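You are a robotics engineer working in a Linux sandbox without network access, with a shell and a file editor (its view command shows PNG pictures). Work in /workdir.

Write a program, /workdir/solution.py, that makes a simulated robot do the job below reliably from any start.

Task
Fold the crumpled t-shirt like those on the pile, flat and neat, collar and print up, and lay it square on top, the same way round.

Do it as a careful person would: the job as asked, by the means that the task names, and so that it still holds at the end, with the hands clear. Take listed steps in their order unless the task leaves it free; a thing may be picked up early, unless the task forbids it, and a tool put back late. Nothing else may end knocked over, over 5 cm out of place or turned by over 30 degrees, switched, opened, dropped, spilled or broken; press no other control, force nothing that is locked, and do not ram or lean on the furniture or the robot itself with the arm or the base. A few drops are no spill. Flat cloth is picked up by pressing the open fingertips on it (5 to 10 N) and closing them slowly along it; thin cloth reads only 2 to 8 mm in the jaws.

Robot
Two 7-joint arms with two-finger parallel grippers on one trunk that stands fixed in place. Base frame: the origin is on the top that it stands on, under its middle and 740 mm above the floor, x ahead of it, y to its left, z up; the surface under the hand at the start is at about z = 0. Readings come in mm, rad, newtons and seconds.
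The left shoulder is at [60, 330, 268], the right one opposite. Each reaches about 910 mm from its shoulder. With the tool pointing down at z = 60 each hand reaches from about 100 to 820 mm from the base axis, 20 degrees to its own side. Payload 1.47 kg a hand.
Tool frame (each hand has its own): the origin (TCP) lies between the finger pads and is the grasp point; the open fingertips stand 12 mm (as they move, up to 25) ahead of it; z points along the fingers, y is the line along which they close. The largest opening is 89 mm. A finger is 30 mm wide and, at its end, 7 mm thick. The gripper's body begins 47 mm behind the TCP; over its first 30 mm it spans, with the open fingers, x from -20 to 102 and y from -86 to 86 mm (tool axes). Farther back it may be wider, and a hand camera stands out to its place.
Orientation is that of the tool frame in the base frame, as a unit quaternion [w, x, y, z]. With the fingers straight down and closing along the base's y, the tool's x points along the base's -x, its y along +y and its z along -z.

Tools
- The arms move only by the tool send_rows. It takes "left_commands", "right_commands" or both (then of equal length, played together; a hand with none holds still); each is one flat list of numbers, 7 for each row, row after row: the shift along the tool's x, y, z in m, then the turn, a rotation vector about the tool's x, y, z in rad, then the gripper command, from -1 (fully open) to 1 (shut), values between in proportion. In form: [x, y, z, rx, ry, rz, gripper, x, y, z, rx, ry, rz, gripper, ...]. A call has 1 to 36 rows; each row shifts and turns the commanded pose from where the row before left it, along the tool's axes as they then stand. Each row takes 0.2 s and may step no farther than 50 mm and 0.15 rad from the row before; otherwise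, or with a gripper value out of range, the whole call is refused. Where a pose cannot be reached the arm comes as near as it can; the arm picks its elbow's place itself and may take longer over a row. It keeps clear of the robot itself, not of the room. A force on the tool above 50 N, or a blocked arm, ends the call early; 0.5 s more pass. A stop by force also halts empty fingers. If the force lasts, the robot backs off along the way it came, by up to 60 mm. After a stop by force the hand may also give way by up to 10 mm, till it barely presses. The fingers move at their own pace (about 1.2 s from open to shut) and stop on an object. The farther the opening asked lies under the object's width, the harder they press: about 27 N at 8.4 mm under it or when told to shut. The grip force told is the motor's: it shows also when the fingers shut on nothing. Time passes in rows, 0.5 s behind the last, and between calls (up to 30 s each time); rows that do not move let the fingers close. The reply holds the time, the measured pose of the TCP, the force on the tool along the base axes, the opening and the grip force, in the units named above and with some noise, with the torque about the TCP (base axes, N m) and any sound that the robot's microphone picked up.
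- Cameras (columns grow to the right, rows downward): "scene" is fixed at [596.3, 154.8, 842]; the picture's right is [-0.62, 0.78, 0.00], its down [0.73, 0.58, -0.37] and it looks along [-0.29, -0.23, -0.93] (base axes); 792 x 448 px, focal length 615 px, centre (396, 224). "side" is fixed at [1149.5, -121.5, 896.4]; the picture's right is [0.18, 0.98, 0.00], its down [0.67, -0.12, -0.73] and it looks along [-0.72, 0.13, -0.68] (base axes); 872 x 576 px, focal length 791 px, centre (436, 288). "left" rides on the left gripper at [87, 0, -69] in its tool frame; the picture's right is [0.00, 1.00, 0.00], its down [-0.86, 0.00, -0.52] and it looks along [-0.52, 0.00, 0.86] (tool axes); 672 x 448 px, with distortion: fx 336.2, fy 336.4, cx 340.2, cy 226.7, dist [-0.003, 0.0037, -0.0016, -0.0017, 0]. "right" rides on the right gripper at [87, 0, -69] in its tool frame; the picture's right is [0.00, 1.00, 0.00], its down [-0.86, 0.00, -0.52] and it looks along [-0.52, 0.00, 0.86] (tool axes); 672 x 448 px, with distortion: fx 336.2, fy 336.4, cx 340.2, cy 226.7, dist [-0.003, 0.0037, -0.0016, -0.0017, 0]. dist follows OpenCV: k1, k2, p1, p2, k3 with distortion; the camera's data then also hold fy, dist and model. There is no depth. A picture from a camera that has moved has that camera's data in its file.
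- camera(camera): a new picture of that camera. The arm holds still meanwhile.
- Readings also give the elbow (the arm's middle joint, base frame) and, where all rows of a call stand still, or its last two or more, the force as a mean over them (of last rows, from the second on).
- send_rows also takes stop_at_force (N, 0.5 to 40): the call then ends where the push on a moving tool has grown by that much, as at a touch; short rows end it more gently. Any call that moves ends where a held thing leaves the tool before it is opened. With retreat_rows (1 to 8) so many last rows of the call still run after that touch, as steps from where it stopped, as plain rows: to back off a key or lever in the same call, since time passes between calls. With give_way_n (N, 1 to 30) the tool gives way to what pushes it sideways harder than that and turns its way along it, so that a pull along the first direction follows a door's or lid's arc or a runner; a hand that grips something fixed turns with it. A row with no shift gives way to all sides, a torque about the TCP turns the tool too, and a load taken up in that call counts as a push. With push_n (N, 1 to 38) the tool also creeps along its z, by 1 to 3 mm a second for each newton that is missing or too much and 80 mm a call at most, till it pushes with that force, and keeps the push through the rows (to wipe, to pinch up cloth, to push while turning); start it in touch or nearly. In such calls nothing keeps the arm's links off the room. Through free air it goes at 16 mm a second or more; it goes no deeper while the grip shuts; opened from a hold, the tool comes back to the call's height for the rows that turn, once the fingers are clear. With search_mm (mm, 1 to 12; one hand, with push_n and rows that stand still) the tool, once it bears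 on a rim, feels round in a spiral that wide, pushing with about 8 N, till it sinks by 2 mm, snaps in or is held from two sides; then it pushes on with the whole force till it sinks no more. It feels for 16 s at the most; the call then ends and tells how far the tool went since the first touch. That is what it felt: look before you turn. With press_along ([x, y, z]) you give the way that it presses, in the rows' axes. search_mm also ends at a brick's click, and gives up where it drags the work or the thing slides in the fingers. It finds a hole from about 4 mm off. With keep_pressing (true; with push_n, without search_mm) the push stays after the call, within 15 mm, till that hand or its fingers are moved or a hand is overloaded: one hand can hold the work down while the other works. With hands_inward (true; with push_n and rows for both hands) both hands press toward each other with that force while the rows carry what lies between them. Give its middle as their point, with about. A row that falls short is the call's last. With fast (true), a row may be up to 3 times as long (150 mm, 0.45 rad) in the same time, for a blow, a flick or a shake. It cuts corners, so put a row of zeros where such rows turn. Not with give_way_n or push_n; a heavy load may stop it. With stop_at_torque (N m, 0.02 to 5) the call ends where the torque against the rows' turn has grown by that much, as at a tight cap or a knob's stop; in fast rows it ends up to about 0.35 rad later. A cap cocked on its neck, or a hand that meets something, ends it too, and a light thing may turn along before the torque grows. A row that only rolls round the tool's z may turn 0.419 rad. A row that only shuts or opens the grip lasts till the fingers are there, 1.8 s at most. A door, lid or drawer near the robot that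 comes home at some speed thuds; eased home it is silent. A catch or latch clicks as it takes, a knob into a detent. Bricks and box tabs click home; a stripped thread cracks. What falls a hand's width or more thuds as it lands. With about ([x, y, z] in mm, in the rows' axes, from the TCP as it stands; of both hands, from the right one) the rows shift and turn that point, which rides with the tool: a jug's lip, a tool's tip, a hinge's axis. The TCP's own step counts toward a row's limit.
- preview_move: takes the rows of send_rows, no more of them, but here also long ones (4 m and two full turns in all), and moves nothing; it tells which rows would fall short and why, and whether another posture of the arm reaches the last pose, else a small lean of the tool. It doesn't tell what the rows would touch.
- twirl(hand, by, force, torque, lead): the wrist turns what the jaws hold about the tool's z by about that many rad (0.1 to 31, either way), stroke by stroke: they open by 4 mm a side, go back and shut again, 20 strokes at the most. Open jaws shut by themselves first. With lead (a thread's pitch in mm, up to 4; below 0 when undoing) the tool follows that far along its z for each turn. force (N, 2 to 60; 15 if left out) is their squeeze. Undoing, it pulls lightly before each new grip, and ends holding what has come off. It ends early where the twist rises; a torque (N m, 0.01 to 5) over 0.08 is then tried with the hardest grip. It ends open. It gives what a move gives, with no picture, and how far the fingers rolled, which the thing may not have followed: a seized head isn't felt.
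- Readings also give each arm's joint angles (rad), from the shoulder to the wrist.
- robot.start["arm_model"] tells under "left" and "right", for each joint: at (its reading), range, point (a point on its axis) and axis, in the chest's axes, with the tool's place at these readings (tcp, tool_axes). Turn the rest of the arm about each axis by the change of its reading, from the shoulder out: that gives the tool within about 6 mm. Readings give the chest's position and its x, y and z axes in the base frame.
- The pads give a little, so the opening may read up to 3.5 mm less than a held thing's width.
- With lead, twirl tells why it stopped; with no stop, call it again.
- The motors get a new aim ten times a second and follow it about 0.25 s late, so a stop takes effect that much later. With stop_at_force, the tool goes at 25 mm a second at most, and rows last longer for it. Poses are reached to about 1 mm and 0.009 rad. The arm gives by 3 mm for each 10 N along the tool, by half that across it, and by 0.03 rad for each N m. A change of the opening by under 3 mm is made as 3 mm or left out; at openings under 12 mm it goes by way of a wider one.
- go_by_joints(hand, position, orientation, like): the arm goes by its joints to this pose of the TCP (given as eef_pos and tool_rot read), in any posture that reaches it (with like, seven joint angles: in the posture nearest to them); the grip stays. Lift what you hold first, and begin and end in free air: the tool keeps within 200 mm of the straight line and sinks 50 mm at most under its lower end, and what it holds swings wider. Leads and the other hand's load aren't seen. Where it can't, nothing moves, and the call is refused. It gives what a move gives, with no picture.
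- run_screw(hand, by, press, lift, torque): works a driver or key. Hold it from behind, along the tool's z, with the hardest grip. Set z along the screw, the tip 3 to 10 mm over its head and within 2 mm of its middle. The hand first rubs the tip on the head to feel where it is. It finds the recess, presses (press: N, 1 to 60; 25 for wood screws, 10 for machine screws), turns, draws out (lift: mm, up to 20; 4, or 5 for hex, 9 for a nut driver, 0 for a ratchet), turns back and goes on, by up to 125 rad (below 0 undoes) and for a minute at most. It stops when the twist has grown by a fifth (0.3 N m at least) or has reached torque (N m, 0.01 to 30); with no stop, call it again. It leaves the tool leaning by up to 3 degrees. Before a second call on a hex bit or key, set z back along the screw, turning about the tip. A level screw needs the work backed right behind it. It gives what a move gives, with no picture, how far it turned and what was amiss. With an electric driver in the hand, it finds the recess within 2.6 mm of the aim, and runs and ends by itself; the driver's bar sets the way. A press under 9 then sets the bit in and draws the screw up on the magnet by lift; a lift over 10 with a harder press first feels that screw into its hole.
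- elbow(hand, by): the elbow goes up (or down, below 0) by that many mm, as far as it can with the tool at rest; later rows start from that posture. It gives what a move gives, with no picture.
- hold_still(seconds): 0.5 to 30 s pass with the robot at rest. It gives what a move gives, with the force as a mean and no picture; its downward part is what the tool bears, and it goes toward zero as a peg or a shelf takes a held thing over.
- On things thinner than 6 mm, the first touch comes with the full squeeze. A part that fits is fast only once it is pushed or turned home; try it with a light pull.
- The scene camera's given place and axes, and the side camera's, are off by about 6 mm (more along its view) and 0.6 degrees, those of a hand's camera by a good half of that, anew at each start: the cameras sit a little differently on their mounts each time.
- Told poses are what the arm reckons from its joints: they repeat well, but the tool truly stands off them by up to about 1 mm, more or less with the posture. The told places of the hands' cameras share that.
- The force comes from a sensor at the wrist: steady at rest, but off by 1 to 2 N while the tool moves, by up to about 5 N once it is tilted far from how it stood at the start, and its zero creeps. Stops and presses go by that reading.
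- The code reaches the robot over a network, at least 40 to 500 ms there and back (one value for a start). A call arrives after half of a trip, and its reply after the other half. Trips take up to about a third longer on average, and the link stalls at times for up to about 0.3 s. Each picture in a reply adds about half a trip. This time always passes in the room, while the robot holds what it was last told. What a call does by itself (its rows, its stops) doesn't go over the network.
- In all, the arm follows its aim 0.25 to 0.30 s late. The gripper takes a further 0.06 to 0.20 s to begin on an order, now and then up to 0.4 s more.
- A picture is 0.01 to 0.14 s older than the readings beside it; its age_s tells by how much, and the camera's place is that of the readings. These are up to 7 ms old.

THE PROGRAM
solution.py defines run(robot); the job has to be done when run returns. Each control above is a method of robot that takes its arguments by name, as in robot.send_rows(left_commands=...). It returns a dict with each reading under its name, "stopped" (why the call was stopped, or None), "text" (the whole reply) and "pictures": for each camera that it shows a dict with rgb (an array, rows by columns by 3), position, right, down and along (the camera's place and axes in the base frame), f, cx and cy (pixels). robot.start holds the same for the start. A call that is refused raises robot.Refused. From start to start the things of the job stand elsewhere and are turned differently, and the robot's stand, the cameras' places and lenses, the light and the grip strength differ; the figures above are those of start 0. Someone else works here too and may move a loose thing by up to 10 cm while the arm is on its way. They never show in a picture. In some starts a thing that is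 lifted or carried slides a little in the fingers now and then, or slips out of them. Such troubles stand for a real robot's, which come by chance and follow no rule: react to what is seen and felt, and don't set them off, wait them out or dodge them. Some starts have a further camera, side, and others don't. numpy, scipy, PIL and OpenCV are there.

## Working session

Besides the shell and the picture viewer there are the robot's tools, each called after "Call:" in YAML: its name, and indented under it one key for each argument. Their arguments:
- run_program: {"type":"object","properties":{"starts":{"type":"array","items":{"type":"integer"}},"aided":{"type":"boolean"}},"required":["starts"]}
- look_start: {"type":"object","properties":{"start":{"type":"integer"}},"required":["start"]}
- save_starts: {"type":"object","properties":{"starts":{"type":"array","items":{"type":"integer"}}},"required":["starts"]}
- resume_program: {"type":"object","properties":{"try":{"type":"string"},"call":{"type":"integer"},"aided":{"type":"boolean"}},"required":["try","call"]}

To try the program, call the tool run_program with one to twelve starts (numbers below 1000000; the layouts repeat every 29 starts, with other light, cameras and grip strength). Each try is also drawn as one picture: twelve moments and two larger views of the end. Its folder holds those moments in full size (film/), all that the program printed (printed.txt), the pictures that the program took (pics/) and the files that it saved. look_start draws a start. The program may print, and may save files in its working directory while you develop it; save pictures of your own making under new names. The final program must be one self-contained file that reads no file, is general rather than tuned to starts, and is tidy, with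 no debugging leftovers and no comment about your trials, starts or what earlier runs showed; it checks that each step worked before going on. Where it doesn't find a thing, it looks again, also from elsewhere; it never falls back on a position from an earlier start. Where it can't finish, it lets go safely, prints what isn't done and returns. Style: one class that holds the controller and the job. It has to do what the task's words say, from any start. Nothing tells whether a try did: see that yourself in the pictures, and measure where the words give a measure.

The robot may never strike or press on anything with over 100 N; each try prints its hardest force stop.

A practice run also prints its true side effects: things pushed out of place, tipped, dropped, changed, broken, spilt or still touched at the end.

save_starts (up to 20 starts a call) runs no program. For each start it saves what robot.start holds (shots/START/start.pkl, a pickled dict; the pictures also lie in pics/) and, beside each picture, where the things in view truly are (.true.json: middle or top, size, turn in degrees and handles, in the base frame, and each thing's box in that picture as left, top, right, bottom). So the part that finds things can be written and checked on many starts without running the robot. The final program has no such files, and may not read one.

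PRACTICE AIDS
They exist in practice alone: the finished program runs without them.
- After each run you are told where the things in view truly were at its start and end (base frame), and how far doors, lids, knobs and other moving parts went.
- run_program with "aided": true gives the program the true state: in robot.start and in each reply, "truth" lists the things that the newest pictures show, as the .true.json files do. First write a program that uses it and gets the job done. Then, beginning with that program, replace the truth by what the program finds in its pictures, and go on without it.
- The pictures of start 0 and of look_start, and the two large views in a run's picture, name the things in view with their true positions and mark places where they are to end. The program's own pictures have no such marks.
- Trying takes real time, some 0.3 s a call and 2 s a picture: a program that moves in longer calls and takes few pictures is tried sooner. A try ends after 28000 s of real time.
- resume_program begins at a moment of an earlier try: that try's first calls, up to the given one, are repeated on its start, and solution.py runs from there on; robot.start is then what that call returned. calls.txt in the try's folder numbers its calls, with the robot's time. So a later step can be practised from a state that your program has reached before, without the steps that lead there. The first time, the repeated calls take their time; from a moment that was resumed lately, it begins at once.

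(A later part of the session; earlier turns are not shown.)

```bash
cd /workdir; cat w/mock.py; cat dev/layouts.json | head -c 3000
```

```text
"""Kinematic robot + single-layer PBD cloth, for logic tests only."""
import sys, os, json, pickle, numpy as np, cv2
from scipy.spatial.transform import Rotation as Rot
exec(open('/workdir/dev/kin.py').read())
H=('left','right')
OUT=np.array([(228,0),(228,420),(262,405),(308,534),(205,600),(85,640),(0,622)],float)
def inside(poly,P): return np.array([cv2.pointPolygonTest(poly.astype(np.float32),(float(p[0]),float(p[1])),True) for p in P])
class Cloth:
    def __init__(s,c,rng):
        poly=np.vstack([OUT,(OUT*[-1,1])[-2::-1]]); s.poly=poly
        xs=np.r_[-308,-266,np.linspace(-228,228,13),266,308]; ys=np.linspace(0,640,17)
        G=np.stack(np.meshgrid(xs,ys,indexing='ij'),-1); d=inside(poly,G.reshape(-1,2)).reshape(G.shape[:2]); ok=d>-14
        idx=-np.ones(ok.shape,int); idx[ok]=np.arange(ok.sum()); s.uv=G[ok]
        s.groups=[]
        for (di,dj,k) in ((1,0,1),(0,1,1),(1,1,.5),(1,-1,.5),(2,0,.03),(0,2,.03)):
            E={}
            for i in range(len(xs)):
                for j in range(len(ys)):
                    a,b=i+di,j+dj
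                    if 0<=a<len(xs) and 0<=b<len(ys) and ok[i,j] and ok[a,b]: E.setdefault(((i//max(di,1)) if di else (j//dj))%2,[]).append((idx[i,j],idx[a,b]))
            for e in E.values():
                e=np.array(e); s.groups.append((e[:,0],e[:,1],np.linalg.norm(s.uv[e[:,0]]-s.uv[e[:,1]],axis=1),k))
        T=[]
        for i in range(len(xs)-1):
            for j in range(len(ys)-1):
                q=[v for v in (idx[i,j],idx[i+1,j],idx[i+1,j+1],idx[i,j+1]) if v>=0]
                if len(q)>=3: T.append(q[:3])
                if len(q)==4: T.append([q[0],q[2],q[3]])
        s.T=np.array(T)
        u=s.uv-[0,320]; a=rng.uniform(0,6.28); R=np.array([[np.cos(a),-np.sin(a)],[np.sin(a),np.cos(a)]])
        tri=lambda x,p: np.abs((x+p/2)%(2*p)-p)-p/2
        f=np.c_[tri(u[:,0]+rng.uniform(-80,80),170),tri(u[:,1]+rng.uniform(-80,80),190)]
        s.x=np.c_[f@R.T+c,2+rng.uniform(0.3,1,len(u))*np.maximum(0,100-0.8*np.linalg.norm(f,axis=1))]; s.v=s.x*0; s.pins={}; s.quiet=99
        near=lambda p:int(np.argmin(np.linalg.norm(s.uv-p,axis=1)))
        s.marks=[near(p) for p in ((228,0),(-228,0),(-308,534),(308,534),(0,622))]
    def step(s,dt,tips,floor):
        if not s.pins and s.quiet>12: return
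        x0=s.x.copy(); s.v[:,2]-=9810*dt*0.35; s.v*=0.85; x=s.x+s.v*dt
        f=floor(x0); f=np.where(x0[:,2]<f-45,-1e4,f)
        for it in range(5):
            for h,(ii,off,geo) in s.pins.items():
                d=x-tips[h]; n=np.linalg.norm(d,axis=1)+1e-9; x=tips[h]+d*np.minimum(1,geo/n)[:,None]
            for a,b,l,k in s.groups:
                d=x[b]-x[a]; n=np.sqrt((d*d).sum(1))+1e-9; c=d*(k*0.5*(1-l/n))[:,None]; x[a]+=c; x[b]-=c
                for h,(ii,off,geo) in s.pins.items(): x[ii]=tips[h]+off
            pen=f+2-x[:,2]; m=pen>0; x[m,2]=f[m]+2
            t=x[m,:2]-x0[m,:2]; n=np.linalg.norm(t,axis=1)+1e-9; x[m,:2]-=t*np.minimum(1,1.5*np.minimum(pen[m],3)/n)[:,None]
        s.v=(x-x0)/dt; s.x=x; s.quiet=0 if s.pins else s.quiet+1
class Refused(Exception): pass
class Robot:
    Refused=Refused
    def __init__(s,n,seed=0):
        st=pickle.load(open(f'/workdir/shots/{n}/start.pkl','rb')); s.st=st; s.L=json.load(open('/workdir/dev/layouts.json'))[str(n%29)]
        s.arm={h:Arm(st,h) for h in H}; s.q={h:np.array(st[h+'_joint angles']) for h in H}; s.w={h:89. for h in H}; s.t=0; s.n=0; s.short=[]
        s.cloth=Cloth(np.array(s.L['heap']),np.random.default_rng(seed+n))
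        a=np.radians(90 if s.L['ang']==0 else 45 if s.L['ang']==45 else 0); s.u=np.array([np.cos(a),np.sin(a)]); s.v=np.array([s.u[1],-s.u[0]])
        a=np.radians(s.L['yaw']); s.pu=np.array([np.cos(a),np.sin(a)]); s.pv=np.array([s.pu[1],-s.pu[0]]); s.pc=np.array(s.L['pile'],float)
        s.start=dict(st); s.start.update(s.read()); s.start['truth']=s.truth()
        s.start['pictures']={c:s.render(c) for c in st['pictures']}
    def floor(s,x):
        d=x[:,:2]-s.pc; m=np.minimum(143-np.abs(d@s.pu),186-np.abs(d@s.pv))
        return np.where(x[:,:2]@s.v>s.L['edge'],-740,np.clip(m+20,0,20)*2)
    def pose(s,h): x,X,_,_=s.arm[h].fk(s.q[h]); return x,Rot.from_matrix(X)
    def tip(s,h): x,R=s.pose(h); return x+R.apply([0,0,24])
    def tension(s):
        p=s.cloth.pins
        if len(p)<2: return 0
        return max(0,np.linalg.norm(s.tip('left')-s.tip('right'))-np.linalg.norm(s.cloth.uv[p['left'][0][0]]-s.cloth.uv[p['right'][0][0]])-10)*0.3
    def read(s,stopped=None,text=''):
        r=dict(stopped=stopped,text=text,clock=round(s.t,1),pictures={})
        for h in H:
            x,R=s.pose(h); q=R.as_quat(); d=s.tip(H[h=='left'])-s.tip(h)
            r.update({h+'_eef_pos':x.round(1).tolist(),h+'_tool_rot':[q[3],*q[:3]],h+'_ft_force':(s.tension()*d/np.linalg.norm(d)).round(1).tolist(),h+'_width':3. if h in s.cloth.pins else round(s.w[h],1),h+'_gripper_force':0,h+'_joint angles':s.q[h].tolist(),h+'_elbow':s.arm[h].fk(s.q[h])[2][3].tolist()})
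        return r
    def truth(s):
        x=s.cloth.x[s.cloth.marks]
        return [dict(name='blue work t-shirt',centre=s.cloth.x.mean(0).tolist(),own_corners=x[:4].tolist(),neck=x[4].tolist(),lies_open=0),dict(name='folded blue t-shirt',centre=[*s.pc,29],yaw=s.L['yaw'])]
    def advance(s,old,n=5):
        new={h:s.tip(h) for h in H}
        for k in range(1,n+1): s.cloth.step(0.04,{h:old[h]+(new[h]-old[h])*k/n for h in H},s.floor)
        s.t+=0.04*n
    def setgrip(s,h,g):
        w=44.5*(1-g); c=s.cloth
        if w<1 and s.w[h]>=1:
            t=s.tip(h); d=np.linalg.norm(c.x-t,axis=1); ii=np.argsort(d); ii=ii[d[ii]<max(d.min()+4,22)]
            if d.min()<34: c.pins[h]=(ii,(c.x[ii]-t)*0.8,np.min([np.linalg.norm(c.uv-c.uv[i],axis=1) for i in ii],0)+d[ii].max()); c.quiet=0
        if w>8: c.pins.pop(h,None)
        s.w[h]=w
    def send_rows(s,left_commands=None,right_commands=None,stop_at_force=None,push_n=None,fast=False,dry=False,**kw):
        C={h:np.array(c).reshape(-1,7) for h,c in zip(H,(left_commands,right_commands)) if c is not None}; N={len(c) for c in C.values()}; m=3 if fast else 1
        if len(N)!=1 or not 1<=max(N)<=36: raise Refused('rows %s'%N)
        for c in C.values():
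            if not dry and (np.linalg.norm(c[:,:3],axis=1).max()>0.05*m or np.linalg.norm(c[:,3:6],axis=1).max()>0.15*m) or np.abs(c[:,6]).max()>1 or not np.isfinite(c).all(): raise Refused('step')
        P={h:s.pose(h) for h in C}; text=''; stopped=None; T0=s.tension(); q0=dict(s.q)
        if push_n:
            for h in C:
                t=s.tip(h); P[h]=(P[h][0]+[0,0,max(s.floor(t[None])[0]+3-t[2],-60)],P[h][1])
        for k in range(max(N)):
            old={h:s.tip(h) for h in H}
            for h,c in C.items():
                x,R=P[h]; P[h]=(x+R.apply(c[k,:3]*1000),R*Rot.from_rotvec(c[k,3:6]))
                s.q[h],e=s.arm[h].ik(*P[h],s.q[h]+0.2*(s.arm[h].seed(P[h][0])-s.q[h])*[1,0,1,0,0,0,0],iters=30,margin=0.0)
                if e>0.02: text+=f'{h} hand out of reach row {k} {e:.2f} {s.q[h].round(2)}\n'
                if dry: continue
                s.setgrip(h,c[k,6]); t=s.tip(h)
                if t[2]<s.floor(t[None])[0]-6: stopped='force'; text+='hit'
            if text and not dry: s.short.append(text)
            if dry:
                if text: break
                continue
            s.advance(old)
            if s.tension()-T0>(stop_at_force or 50): stopped='force'
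            if text or stopped: break
        if dry: s.q=q0; return dict(text=text or 'every row is in reach',stopped=None)
        s.advance({h:s.tip(h) for h in H},12); s.n+=1
        return s.read(stopped,text)
    def preview_move(s,**kw): return s.send_rows(dry=True,**kw)
    def go_by_joints(s,hand,position,orientation,like=None):
        w,x,y,z=orientation; q,e=s.arm[hand].ik(np.array(position),Rot.from_quat([x,y,z,w]),like if like is not None else s.q[hand],iters=150)
        if e>0.02: raise Refused('cannot reach')
        old={h:s.tip(h) for h in H}; s.q[hand]=q; s.advance(old,75); s.n+=1; return s.read()
    def hold_still(s,seconds): s.advance({h:s.tip(h) for h in H},int(seconds*25)); s.n+=1; return s.read()
    def render(s,c):
        if c not in s.st['pictures']: raise Refused('no camera')
        p=dict(s.st['pictures'][c]); p.pop('dist',None)
        if c in H:
            x,R=s.pose(c); p.update(position=x+R.apply([87,0,-69]),right=R.apply([0,1,0]),down=R.apply([-.857,0,-.515]),along=R.apply([-.515,0,.857]))
        M=np.array([p['right'],p['down'],p['along']]); o=np.array(p['position']); h,w=p['rgb'].shape[:2]
        U,V=np.meshgrid(np.arange(w),np.arange(h)); D=np.dstack([(U-p['cx'])/p['f'],(V-p['cy'])/p.get('fy',p['f']),np.ones((h,w))])@M
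        hit=lambda z:(o+D*((z-o[2])/np.minimum(D[...,2:],-1e-3)))[...,:2]
        im=np.full((h,w,3),(120,117,120),np.uint8); g=hit(0); im[(g@s.v<s.L['edge'])&(g@s.v>s.L['edge']-850)&(np.abs(g@s.u)<1200)]=(215,212,205)
        for z in (2,20,40):
            g=hit(z)-s.pc; a,b=g@s.pu,g@s.pv; im[(np.abs(a)<143)&(np.abs(b)<186)]=(55,80,125) if z==40 else (35,50,80)
        im[(np.abs(a)<85)&(np.abs(b+5)<22)]=(225,225,225); im[(np.abs(a)<100)&(np.abs(b-35)<7)]=(220,130,70)
        cl=s.cloth; Y=(cl.x-o)@M.T; px=np.c_[Y[:,0]/Y[:,2]*p['f']+p['cx'],Y[:,1]/Y[:,2]*p.get('fy',p['f'])+p['cy']]
        X=cl.x[cl.T]; n=np.cross(X[:,1]-X[:,0],X[:,2]-X[:,0]); front=(n*(o-X[:,0])).sum(1)>0; uv=cl.uv[cl.T].mean(1)
        for i in np.argsort(X[:,:,2].mean(1)-np.abs(uv[:,0])*0.01+uv[:,1]*0.01):
            if Y[cl.T[i],2].min()<30: continue
            col=(55,80,125)
            if front[i] and abs(uv[i,0])<80 and 440<uv[i,1]<480: col=(225,225,225)
            if front[i] and abs(uv[i,0])<100 and 420<uv[i,1]<440: col=(220,130,70)
            cv2.fillConvexPoly(im,(px[cl.T[i]]*8).astype(np.int32),col,cv2.LINE_AA,3)
        if c in H:
            for sg in (-1,1):
                k=s.w[c]/89; cv2.fillConvexPoly(im,np.array([(340+sg*145*k,284),(340+sg*(145*k+35),284),(340+sg*(200*k+120),448),(340+sg*190*k,448),(340+sg*130*k,345)],np.int32),(35,33,30))
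        p['rgb']=im; return p
    def camera(s,camera):
        p=s.render(camera); s.n+=1; cv2.imwrite(f'pics/{s.n:03d}_{camera}.png',p['rgb'][...,::-1]); s.t+=0.2
        return dict(pictures={camera:p},truth=s.truth(),stopped=None,text='')
if __name__=='__main__':
    src=open(sys.argv[1]).read()
    for n in sys.argv[2:]:
        d=f'/workdir/w/mock/{n}'; os.system(f'rm -rf {d}; mkdir -p {d}/pics'); os.chdir(d)
        r=Robot(int(n)); g={'__name__':'solution'}; exec(compile(src,sys.argv[1],'exec'),g); g['run'](r)
        d=r.cloth.x[:,:2]-r.pc; a,b=d@r.pu,d@r.pv
        print('==',n,'t=%.0f'%r.t,'u %.0f..%.0f v %.0f..%.0f'%(a.min(),a.max(),b.min(),b.max()),'short',r.short[:3],flush=True)
{"0": {"ang": 0, "edge": 744.0, "pile": [494.0, 420.0], "yaw": 92.0, "heap": [550.0, 38.0]}, "1": {"ang": 45, "edge": 350.0, "pile": [483.0, 410.0], "yaw": 35.0, "heap": [224.0, 40.0]}, "2": {"ang": 45, "edge": 602.0, "pile": [717.0, 341.0], "yaw": 56.0, "heap": [558.0, -30.0]}, "3": {"ang": 45, "edge": 552.0, "pile": [699.0, 350.0], "yaw": 28.0, "heap": [491.0, 13.0]}, "4": {"ang": 45, "edge": 494.0, "pile": [600.0, 359.0], "yaw": 49.0, "heap": [417.0, -45.0]}, "5": {"ang": 45, "edge": 546.0, "pile": [603.0, 247.0], "yaw": 42.0, "heap": [479.0, -3.0]}, "6": {"ang": 45, "edge": 450.0, "pile": [628.0, 328.0], "yaw": 39.0, "heap": [401.0, 161.0]}, "7": {"ang": 45, "edge": 396.0, "pile": [573.0, 362.0], "yaw": 46.0, "heap": [309.0, 87.0]}, "8": {"ang": 45, "edge": 550.0, "pile": [637.0, 283.0], "yaw": 31.0, "heap": [414.0, -42.0]}, "9": {"ang": 45, "edge": 546.0, "pile": [800, 375], "yaw": 62, "heap": [482.0, 129.0]}, "10": {"ang": 45, "edge": 450.0, "pile": [578.0, 318.0], "yaw": 61.0, "heap": [337.0, 7.0]}, "11": {"ang": 45, "edge": 448.0, "pile": [674.0, 444.0], "yaw": 50.0, "heap":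 [490.0, 159.0]}, "12": {"ang": 45, "edge": 398.0, "pile": [560.0, 492.0], "yaw": 58.0, "heap": [372.0, 159.0]}, "13": {"ang": 0, "edge": 710.0, "pile": [414.0, 477.0], "yaw": 76.0, "heap": [485.0, 84.0]}, "14": {"ang": 45, "edge": 598.0, "pile": [668.0, 319.0], "yaw": 42.0, "heap": [474.0, -108.0]}, "15": {"ang": 45, "edge": 500.0, "pile": [674.0, 364.0], "yaw": 40.0, "heap": [439.0, 32.0]}, "16": {"ang": 45, "edge": 500.0, "pile": [765, 330], "yaw": 50, "heap": [516.0, 56.0]}, "17": {"ang": 0, "edge": 746.0, "pile": [492.0, 332.0], "yaw": 94.0, "heap": [554.0, 35.0]}, "18": {"ang": 90, "edge": 446.0, "pile": [636.0, -207.0], "yaw": 7.0, "heap": [178.0, -164.0]}, "19": {"ang": 45, "edge": 446.0, "pile": [453.0, 282.0], "yaw": 45.0, "heap": [268.0, -35.0]}, "20": {"ang": 45, "edge": 394.0, "pile": [416.0, 274.0], "yaw": 48.0, "heap": [248.0, -7.0]}, "21": {"ang": 45, "edge": 598.0, "pile": [608.0, 197.0], "yaw": 54.0, "heap": [458.0, -142.0]}, "22": {"ang": 45, "edge": 448.0, "pile": [652.0, 377.0], "yaw": 52.0, "heap": [431.0, 83.0]}, "23": {"ang": 0, "edge": 752.0, "pile": [479.0, 420.0], "yaw": 77.0, "heap": [535.0, -49.0]}, "24": {"ang": 45, "edge": 596.0, "pile": [626.0, 220.0], "yaw": 45.0, "heap": [490.0, -72.0]}, "25": {"ang": 0, "edge": 758.0, "pile": [493.0, 323.0], "yaw": 81.0, "heap": [546.0, -119.0]}, "26": {"ang": 0, "edge": 746.0, "pile": [401.0, 357.0], "yaw": 82.0, "heap": [550.0, -45.0]}, "27": {"ang": 45, "edge": 548.0, "pile": [745, 385], "yaw": 58, "heap": [550.0, 91.0]}, "28": {"ang": 45, "edge": 596.0, "pile": [640, 315], "yaw": 40, "heap": [439.0, -20.0]}}
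```

View /workdir/start0/pics/000_side.png

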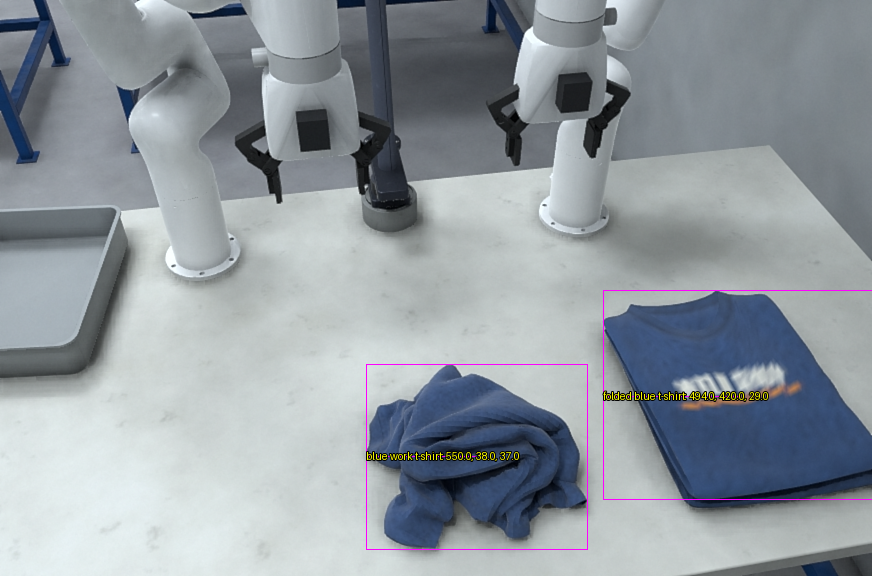

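```bash
cd /workdir; cat dev/kin.py dev/ortho.py dev/sides.py dev/mont.py; ls runs/010_start0 runs/010_start0/pics runs/010_start0/film; ls shots shots/1 shots/1/pics
```

```text
class Arm:
    def __init__(s, start, hand):
        m=start['arm_model'][hand]; s.hand=hand
        A=np.array(start['chest axes'],float).T; c=np.array(start['chest position'],float)
        s.at=np.array(m['at']); s.lo,s.hi=np.array(m['range']).T
        s.point=np.array(m['point'])@A.T+c; s.axis=np.array(m['axis'])@A.T
        s.axis/=np.linalg.norm(s.axis,axis=1)[:,None]
        s.tcp=A@np.array(m['tcp'])+c; s.axes=A@np.array(m['tool_axes']).T
        s.K=np.array([[[0,-a[2],a[1]],[a[2],0,-a[0]],[-a[1],a[0],0]] for a in s.axis]); s.K2=s.K@s.K
        s.shoulder=s.point[0]
    def fk(s,q):
        d=np.asarray(q)-s.at
        T=np.eye(3)+np.sin(d)[:,None,None]*s.K+(1-np.cos(d))[:,None,None]*s.K2
        R=np.eye(3); t=np.zeros(3); P=np.empty((7,3)); W=np.empty((7,3))
        for i in range(7):
            P[i]=R@s.point[i]+t; W[i]=R@s.axis[i]
            R=R@T[i]; t=P[i]-R@s.point[i]
        return R@s.tcp+t, R@s.axes, P, W
    def ik(s,p,R,q,iters=40,margin=0.08):
        M=R.as_matrix(); q=np.array(q,float)
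        for _ in range(iters):
            x,X,P,W=s.fk(q)
            e=np.r_[(p-x)/300,cv2.Rodrigues(M@X.T)[0].ravel()]
            if np.abs(e).max()<2e-3: return q,0.0
            J=np.vstack([np.cross(W,x-P).T/300,W.T])
            for k in range(2):
                dq=J.T@np.linalg.solve(J@J.T+0.003*np.eye(6),e)
                hit=((q>=s.hi-margin)&(dq>0))|((q<=s.lo+margin)&(dq<0))
                if not hit.any(): break
                J[:,hit]=0
            q=np.clip(q+dq*min(1,0.5/np.abs(dq).max()),s.lo+margin,s.hi-margin)
        return q,float(np.linalg.norm(e))
    def seed(s,p):
        az=np.arctan2(p[1]-s.shoulder[1],p[0]-s.shoulder[0])*s.axis[0][2]
        return np.array([az,0,0,1.5,0,1.2,0.0])
import json,cv2,numpy as np,sys,glob
def load(f):
    j=json.load(open(f[:-4]+'.json'))
    j['rgb']=cv2.imread(f)[...,::-1].copy()
    return j
def project(p,points):
    d=points-np.asarray(p['position']); depth=np.maximum(d@np.asarray(p['along']),1e-3)
    x,y=d@np.asarray(p['right'])/depth,d@np.asarray(p['down'])/depth
    k1,k2,p1,p2,k3=p.get('dist',(0,)*5); r2=np.minimum(x*x+y*y,4); s=1+k1*r2+k2*r2**2+k3*r2**3
    x,y=x*s+2*p1*x*y+p2*(r2+2*x*x),y*s+p1*(r2+2*y*y)+2*p2*x*y
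    return x*p['f']+p['cx'],y*p.get('fy',p['f'])+p['cy']
def ortho(p,x0,x1,y0,y1,res=1.0,z=3,grid=True):
    xs,ys=np.arange(x1,x0,-res),np.arange(y1,y0,-res)
    G=np.stack(np.meshgrid(xs,ys,indexing='ij'),-1); P=np.dstack([G,np.full(G.shape[:2],z)])
    u,v=project(p,P); im=cv2.remap(p['rgb'],u.astype('f'),v.astype('f'),cv2.INTER_CUBIC)[...,::-1].copy()
    im=(255*(im/255.)**0.7).astype(np.uint8)
    if grid:
        for x in range(int(np.ceil(x0/100))*100,int(x1),100):
            r=int((x1-x)/res); cv2.line(im,(0,r),(12,r),(0,0,255)); cv2.putText(im,str(x),(14,r+4),0,0.4,(0,0,255))
        for y in range(int(np.ceil(y0/100))*100,int(y1),100):
            c=int((y1-y)/res); cv2.line(im,(c,0),(c,12),(0,0,255)); cv2.putText(im,str(y),(c-12,24),0,0.4,(0,0,255))
    return im
import sys,re,glob,cv2,os
sys.path.insert(0,'/workdir/dev')
from mont import mont
run=sys.argv[1]; 
tags=[l.split('SIDE ')[1].strip() for l in open(f'/workdir/runs/{run}/log.txt') if 'SIDE ' in l and 'SIDE span' not in l]
fs=sorted(glob.glob(f'/workdir/runs/{run}/pics/*_side.png'))
if len(fs)>len(tags): fs=fs[len(fs)-len(tags):]
ims=[cv2.imread(f) for f in fs]
cv2.imwrite(f'/tmp/sides.png',mont(ims,4,480,tags))
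fs=sorted(glob.glob(f'/workdir/runs/{run}/v*.png'))
cv2.imwrite(f'/tmp/tops.png',mont([cv2.imread(f) for f in fs],3,640,[os.path.basename(f) for f in fs]))
import cv2, numpy as np, sys
def mont(ims, cols, w=None, labels=None):
    if w is None: w=ims[0].shape[1]
    out=[]
    for i,im in enumerate(ims):
        if im.ndim==2: im=np.dstack([im]*3)
        h=int(im.shape[0]*w/im.shape[1])
        im=cv2.resize(im,(w,h),interpolation=cv2.INTER_AREA)
        if labels: cv2.putText(im,str(labels[i]),(4,16),cv2.FONT_HERSHEY_SIMPLEX,0.5,(0,0,255),2)
        out.append(im)
    H=max(o.shape[0] for o in out)
    rows=(len(out)+cols-1)//cols
    M=np.zeros((rows*H,cols*w,3),np.uint8)
    for i,o in enumerate(out):
        M[(i//cols)*H:(i//cols)*H+o.shape[0],(i%cols)*w:(i%cols+1)*w]=o
    return M
if __name__=='__main__':
    out=sys.argv[1]; cols=int(sys.argv[2]); w=int(sys.argv[3]); fs=sys.argv[4:]
    cv2.imwrite(out,mont([cv2.imread(f) for f in fs],cols,w,[f.split('/')[-1][:-4] for f in fs]))
runs/010_start0:
calls.txt
film
film.png
h008.png
h017.png
log.txt
pics
printed.txt
solution.py
v011_tip.png
v020_tip.png
v034_diag.png
v047_drape1.png
v060_drape2.png
v076_strip.png
v094_end.png
v107_nudged.png

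runs/010_start0/film:
00_0s.png
01_15s.png
02_36s.png
03_52s.png
04_74s.png
05_101s.png
06_118s.png
07_152s.png
08_177s.png
09_199s.png
10_235s.png
11_259s.png

runs/010_start0/pics:
000_left.json
000_left.png
000_right.json
000_right.png
000_scene.json
000_scene.png
000_side.json
000_side.png
004_left.json
004_left.png
005_right.json
005_right.png
011_right.json
011_right.png
012_side.json
012_side.png
015_right.json
015_right.png
019_right.json
019_right.png
023_left.json
023_left.png
024_side.json
024_side.png
027_left.json
027_left.png
031_left.json
031_left.png
036_side.json
036_side.png
039_left.json
039_left.png
040_right.json
040_right.png
045_left.json
045_left.png
049_side.json
049_side.png
054_side.json
054_side.png
060_left.json
060_left.png
061_right.json
061_right.png
063_side.json
063_side.png
067_left.json
067_left.png
068_right.json
068_right.png
070_side.json
070_side.png
076_left.json
076_left.png
077_right.json
077_right.png
079_side.json
079_side.png
083_left.json
083_left.png
084_right.json
084_right.png
086_side.json
086_side.png
088_side.json
088_side.png
091_side.json
091_side.png
096_left.json
096_left.png
097_right.json
097_right.png
098_side.json
098_side.png
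101_left.json
101_left.png
102_right.json
102_right.png
105_side.json
105_side.png
107_side.json
107_side.png
110_side.json
110_side.png
112_side.json
112_side.png
117_left.json
117_left.png
118_right.json
118_right.png
119_side.json
119_side.png
124_left.json
124_left.png
126_side.json
126_side.png
131_left.json
131_left.png
132_right.json
132_right.png
133_side.json
133_side.png
shots:
0
1
10
11
12
13
14
15
16
17
18
19
2
20
21
22
23
24
25
26
27
28
29
3
30
31
4
42
46
5
52
54
55
58
6
7
75
8
81
83
9

shots/1:
pics
start.pkl

shots/1/pics:
000_left.json
000_left.png
000_left.true.json
000_right.json
000_right.png
000_right.true.json
000_scene.json
000_scene.png
000_scene.true.json
000_side.json
000_side.png
000_side.true.json
```

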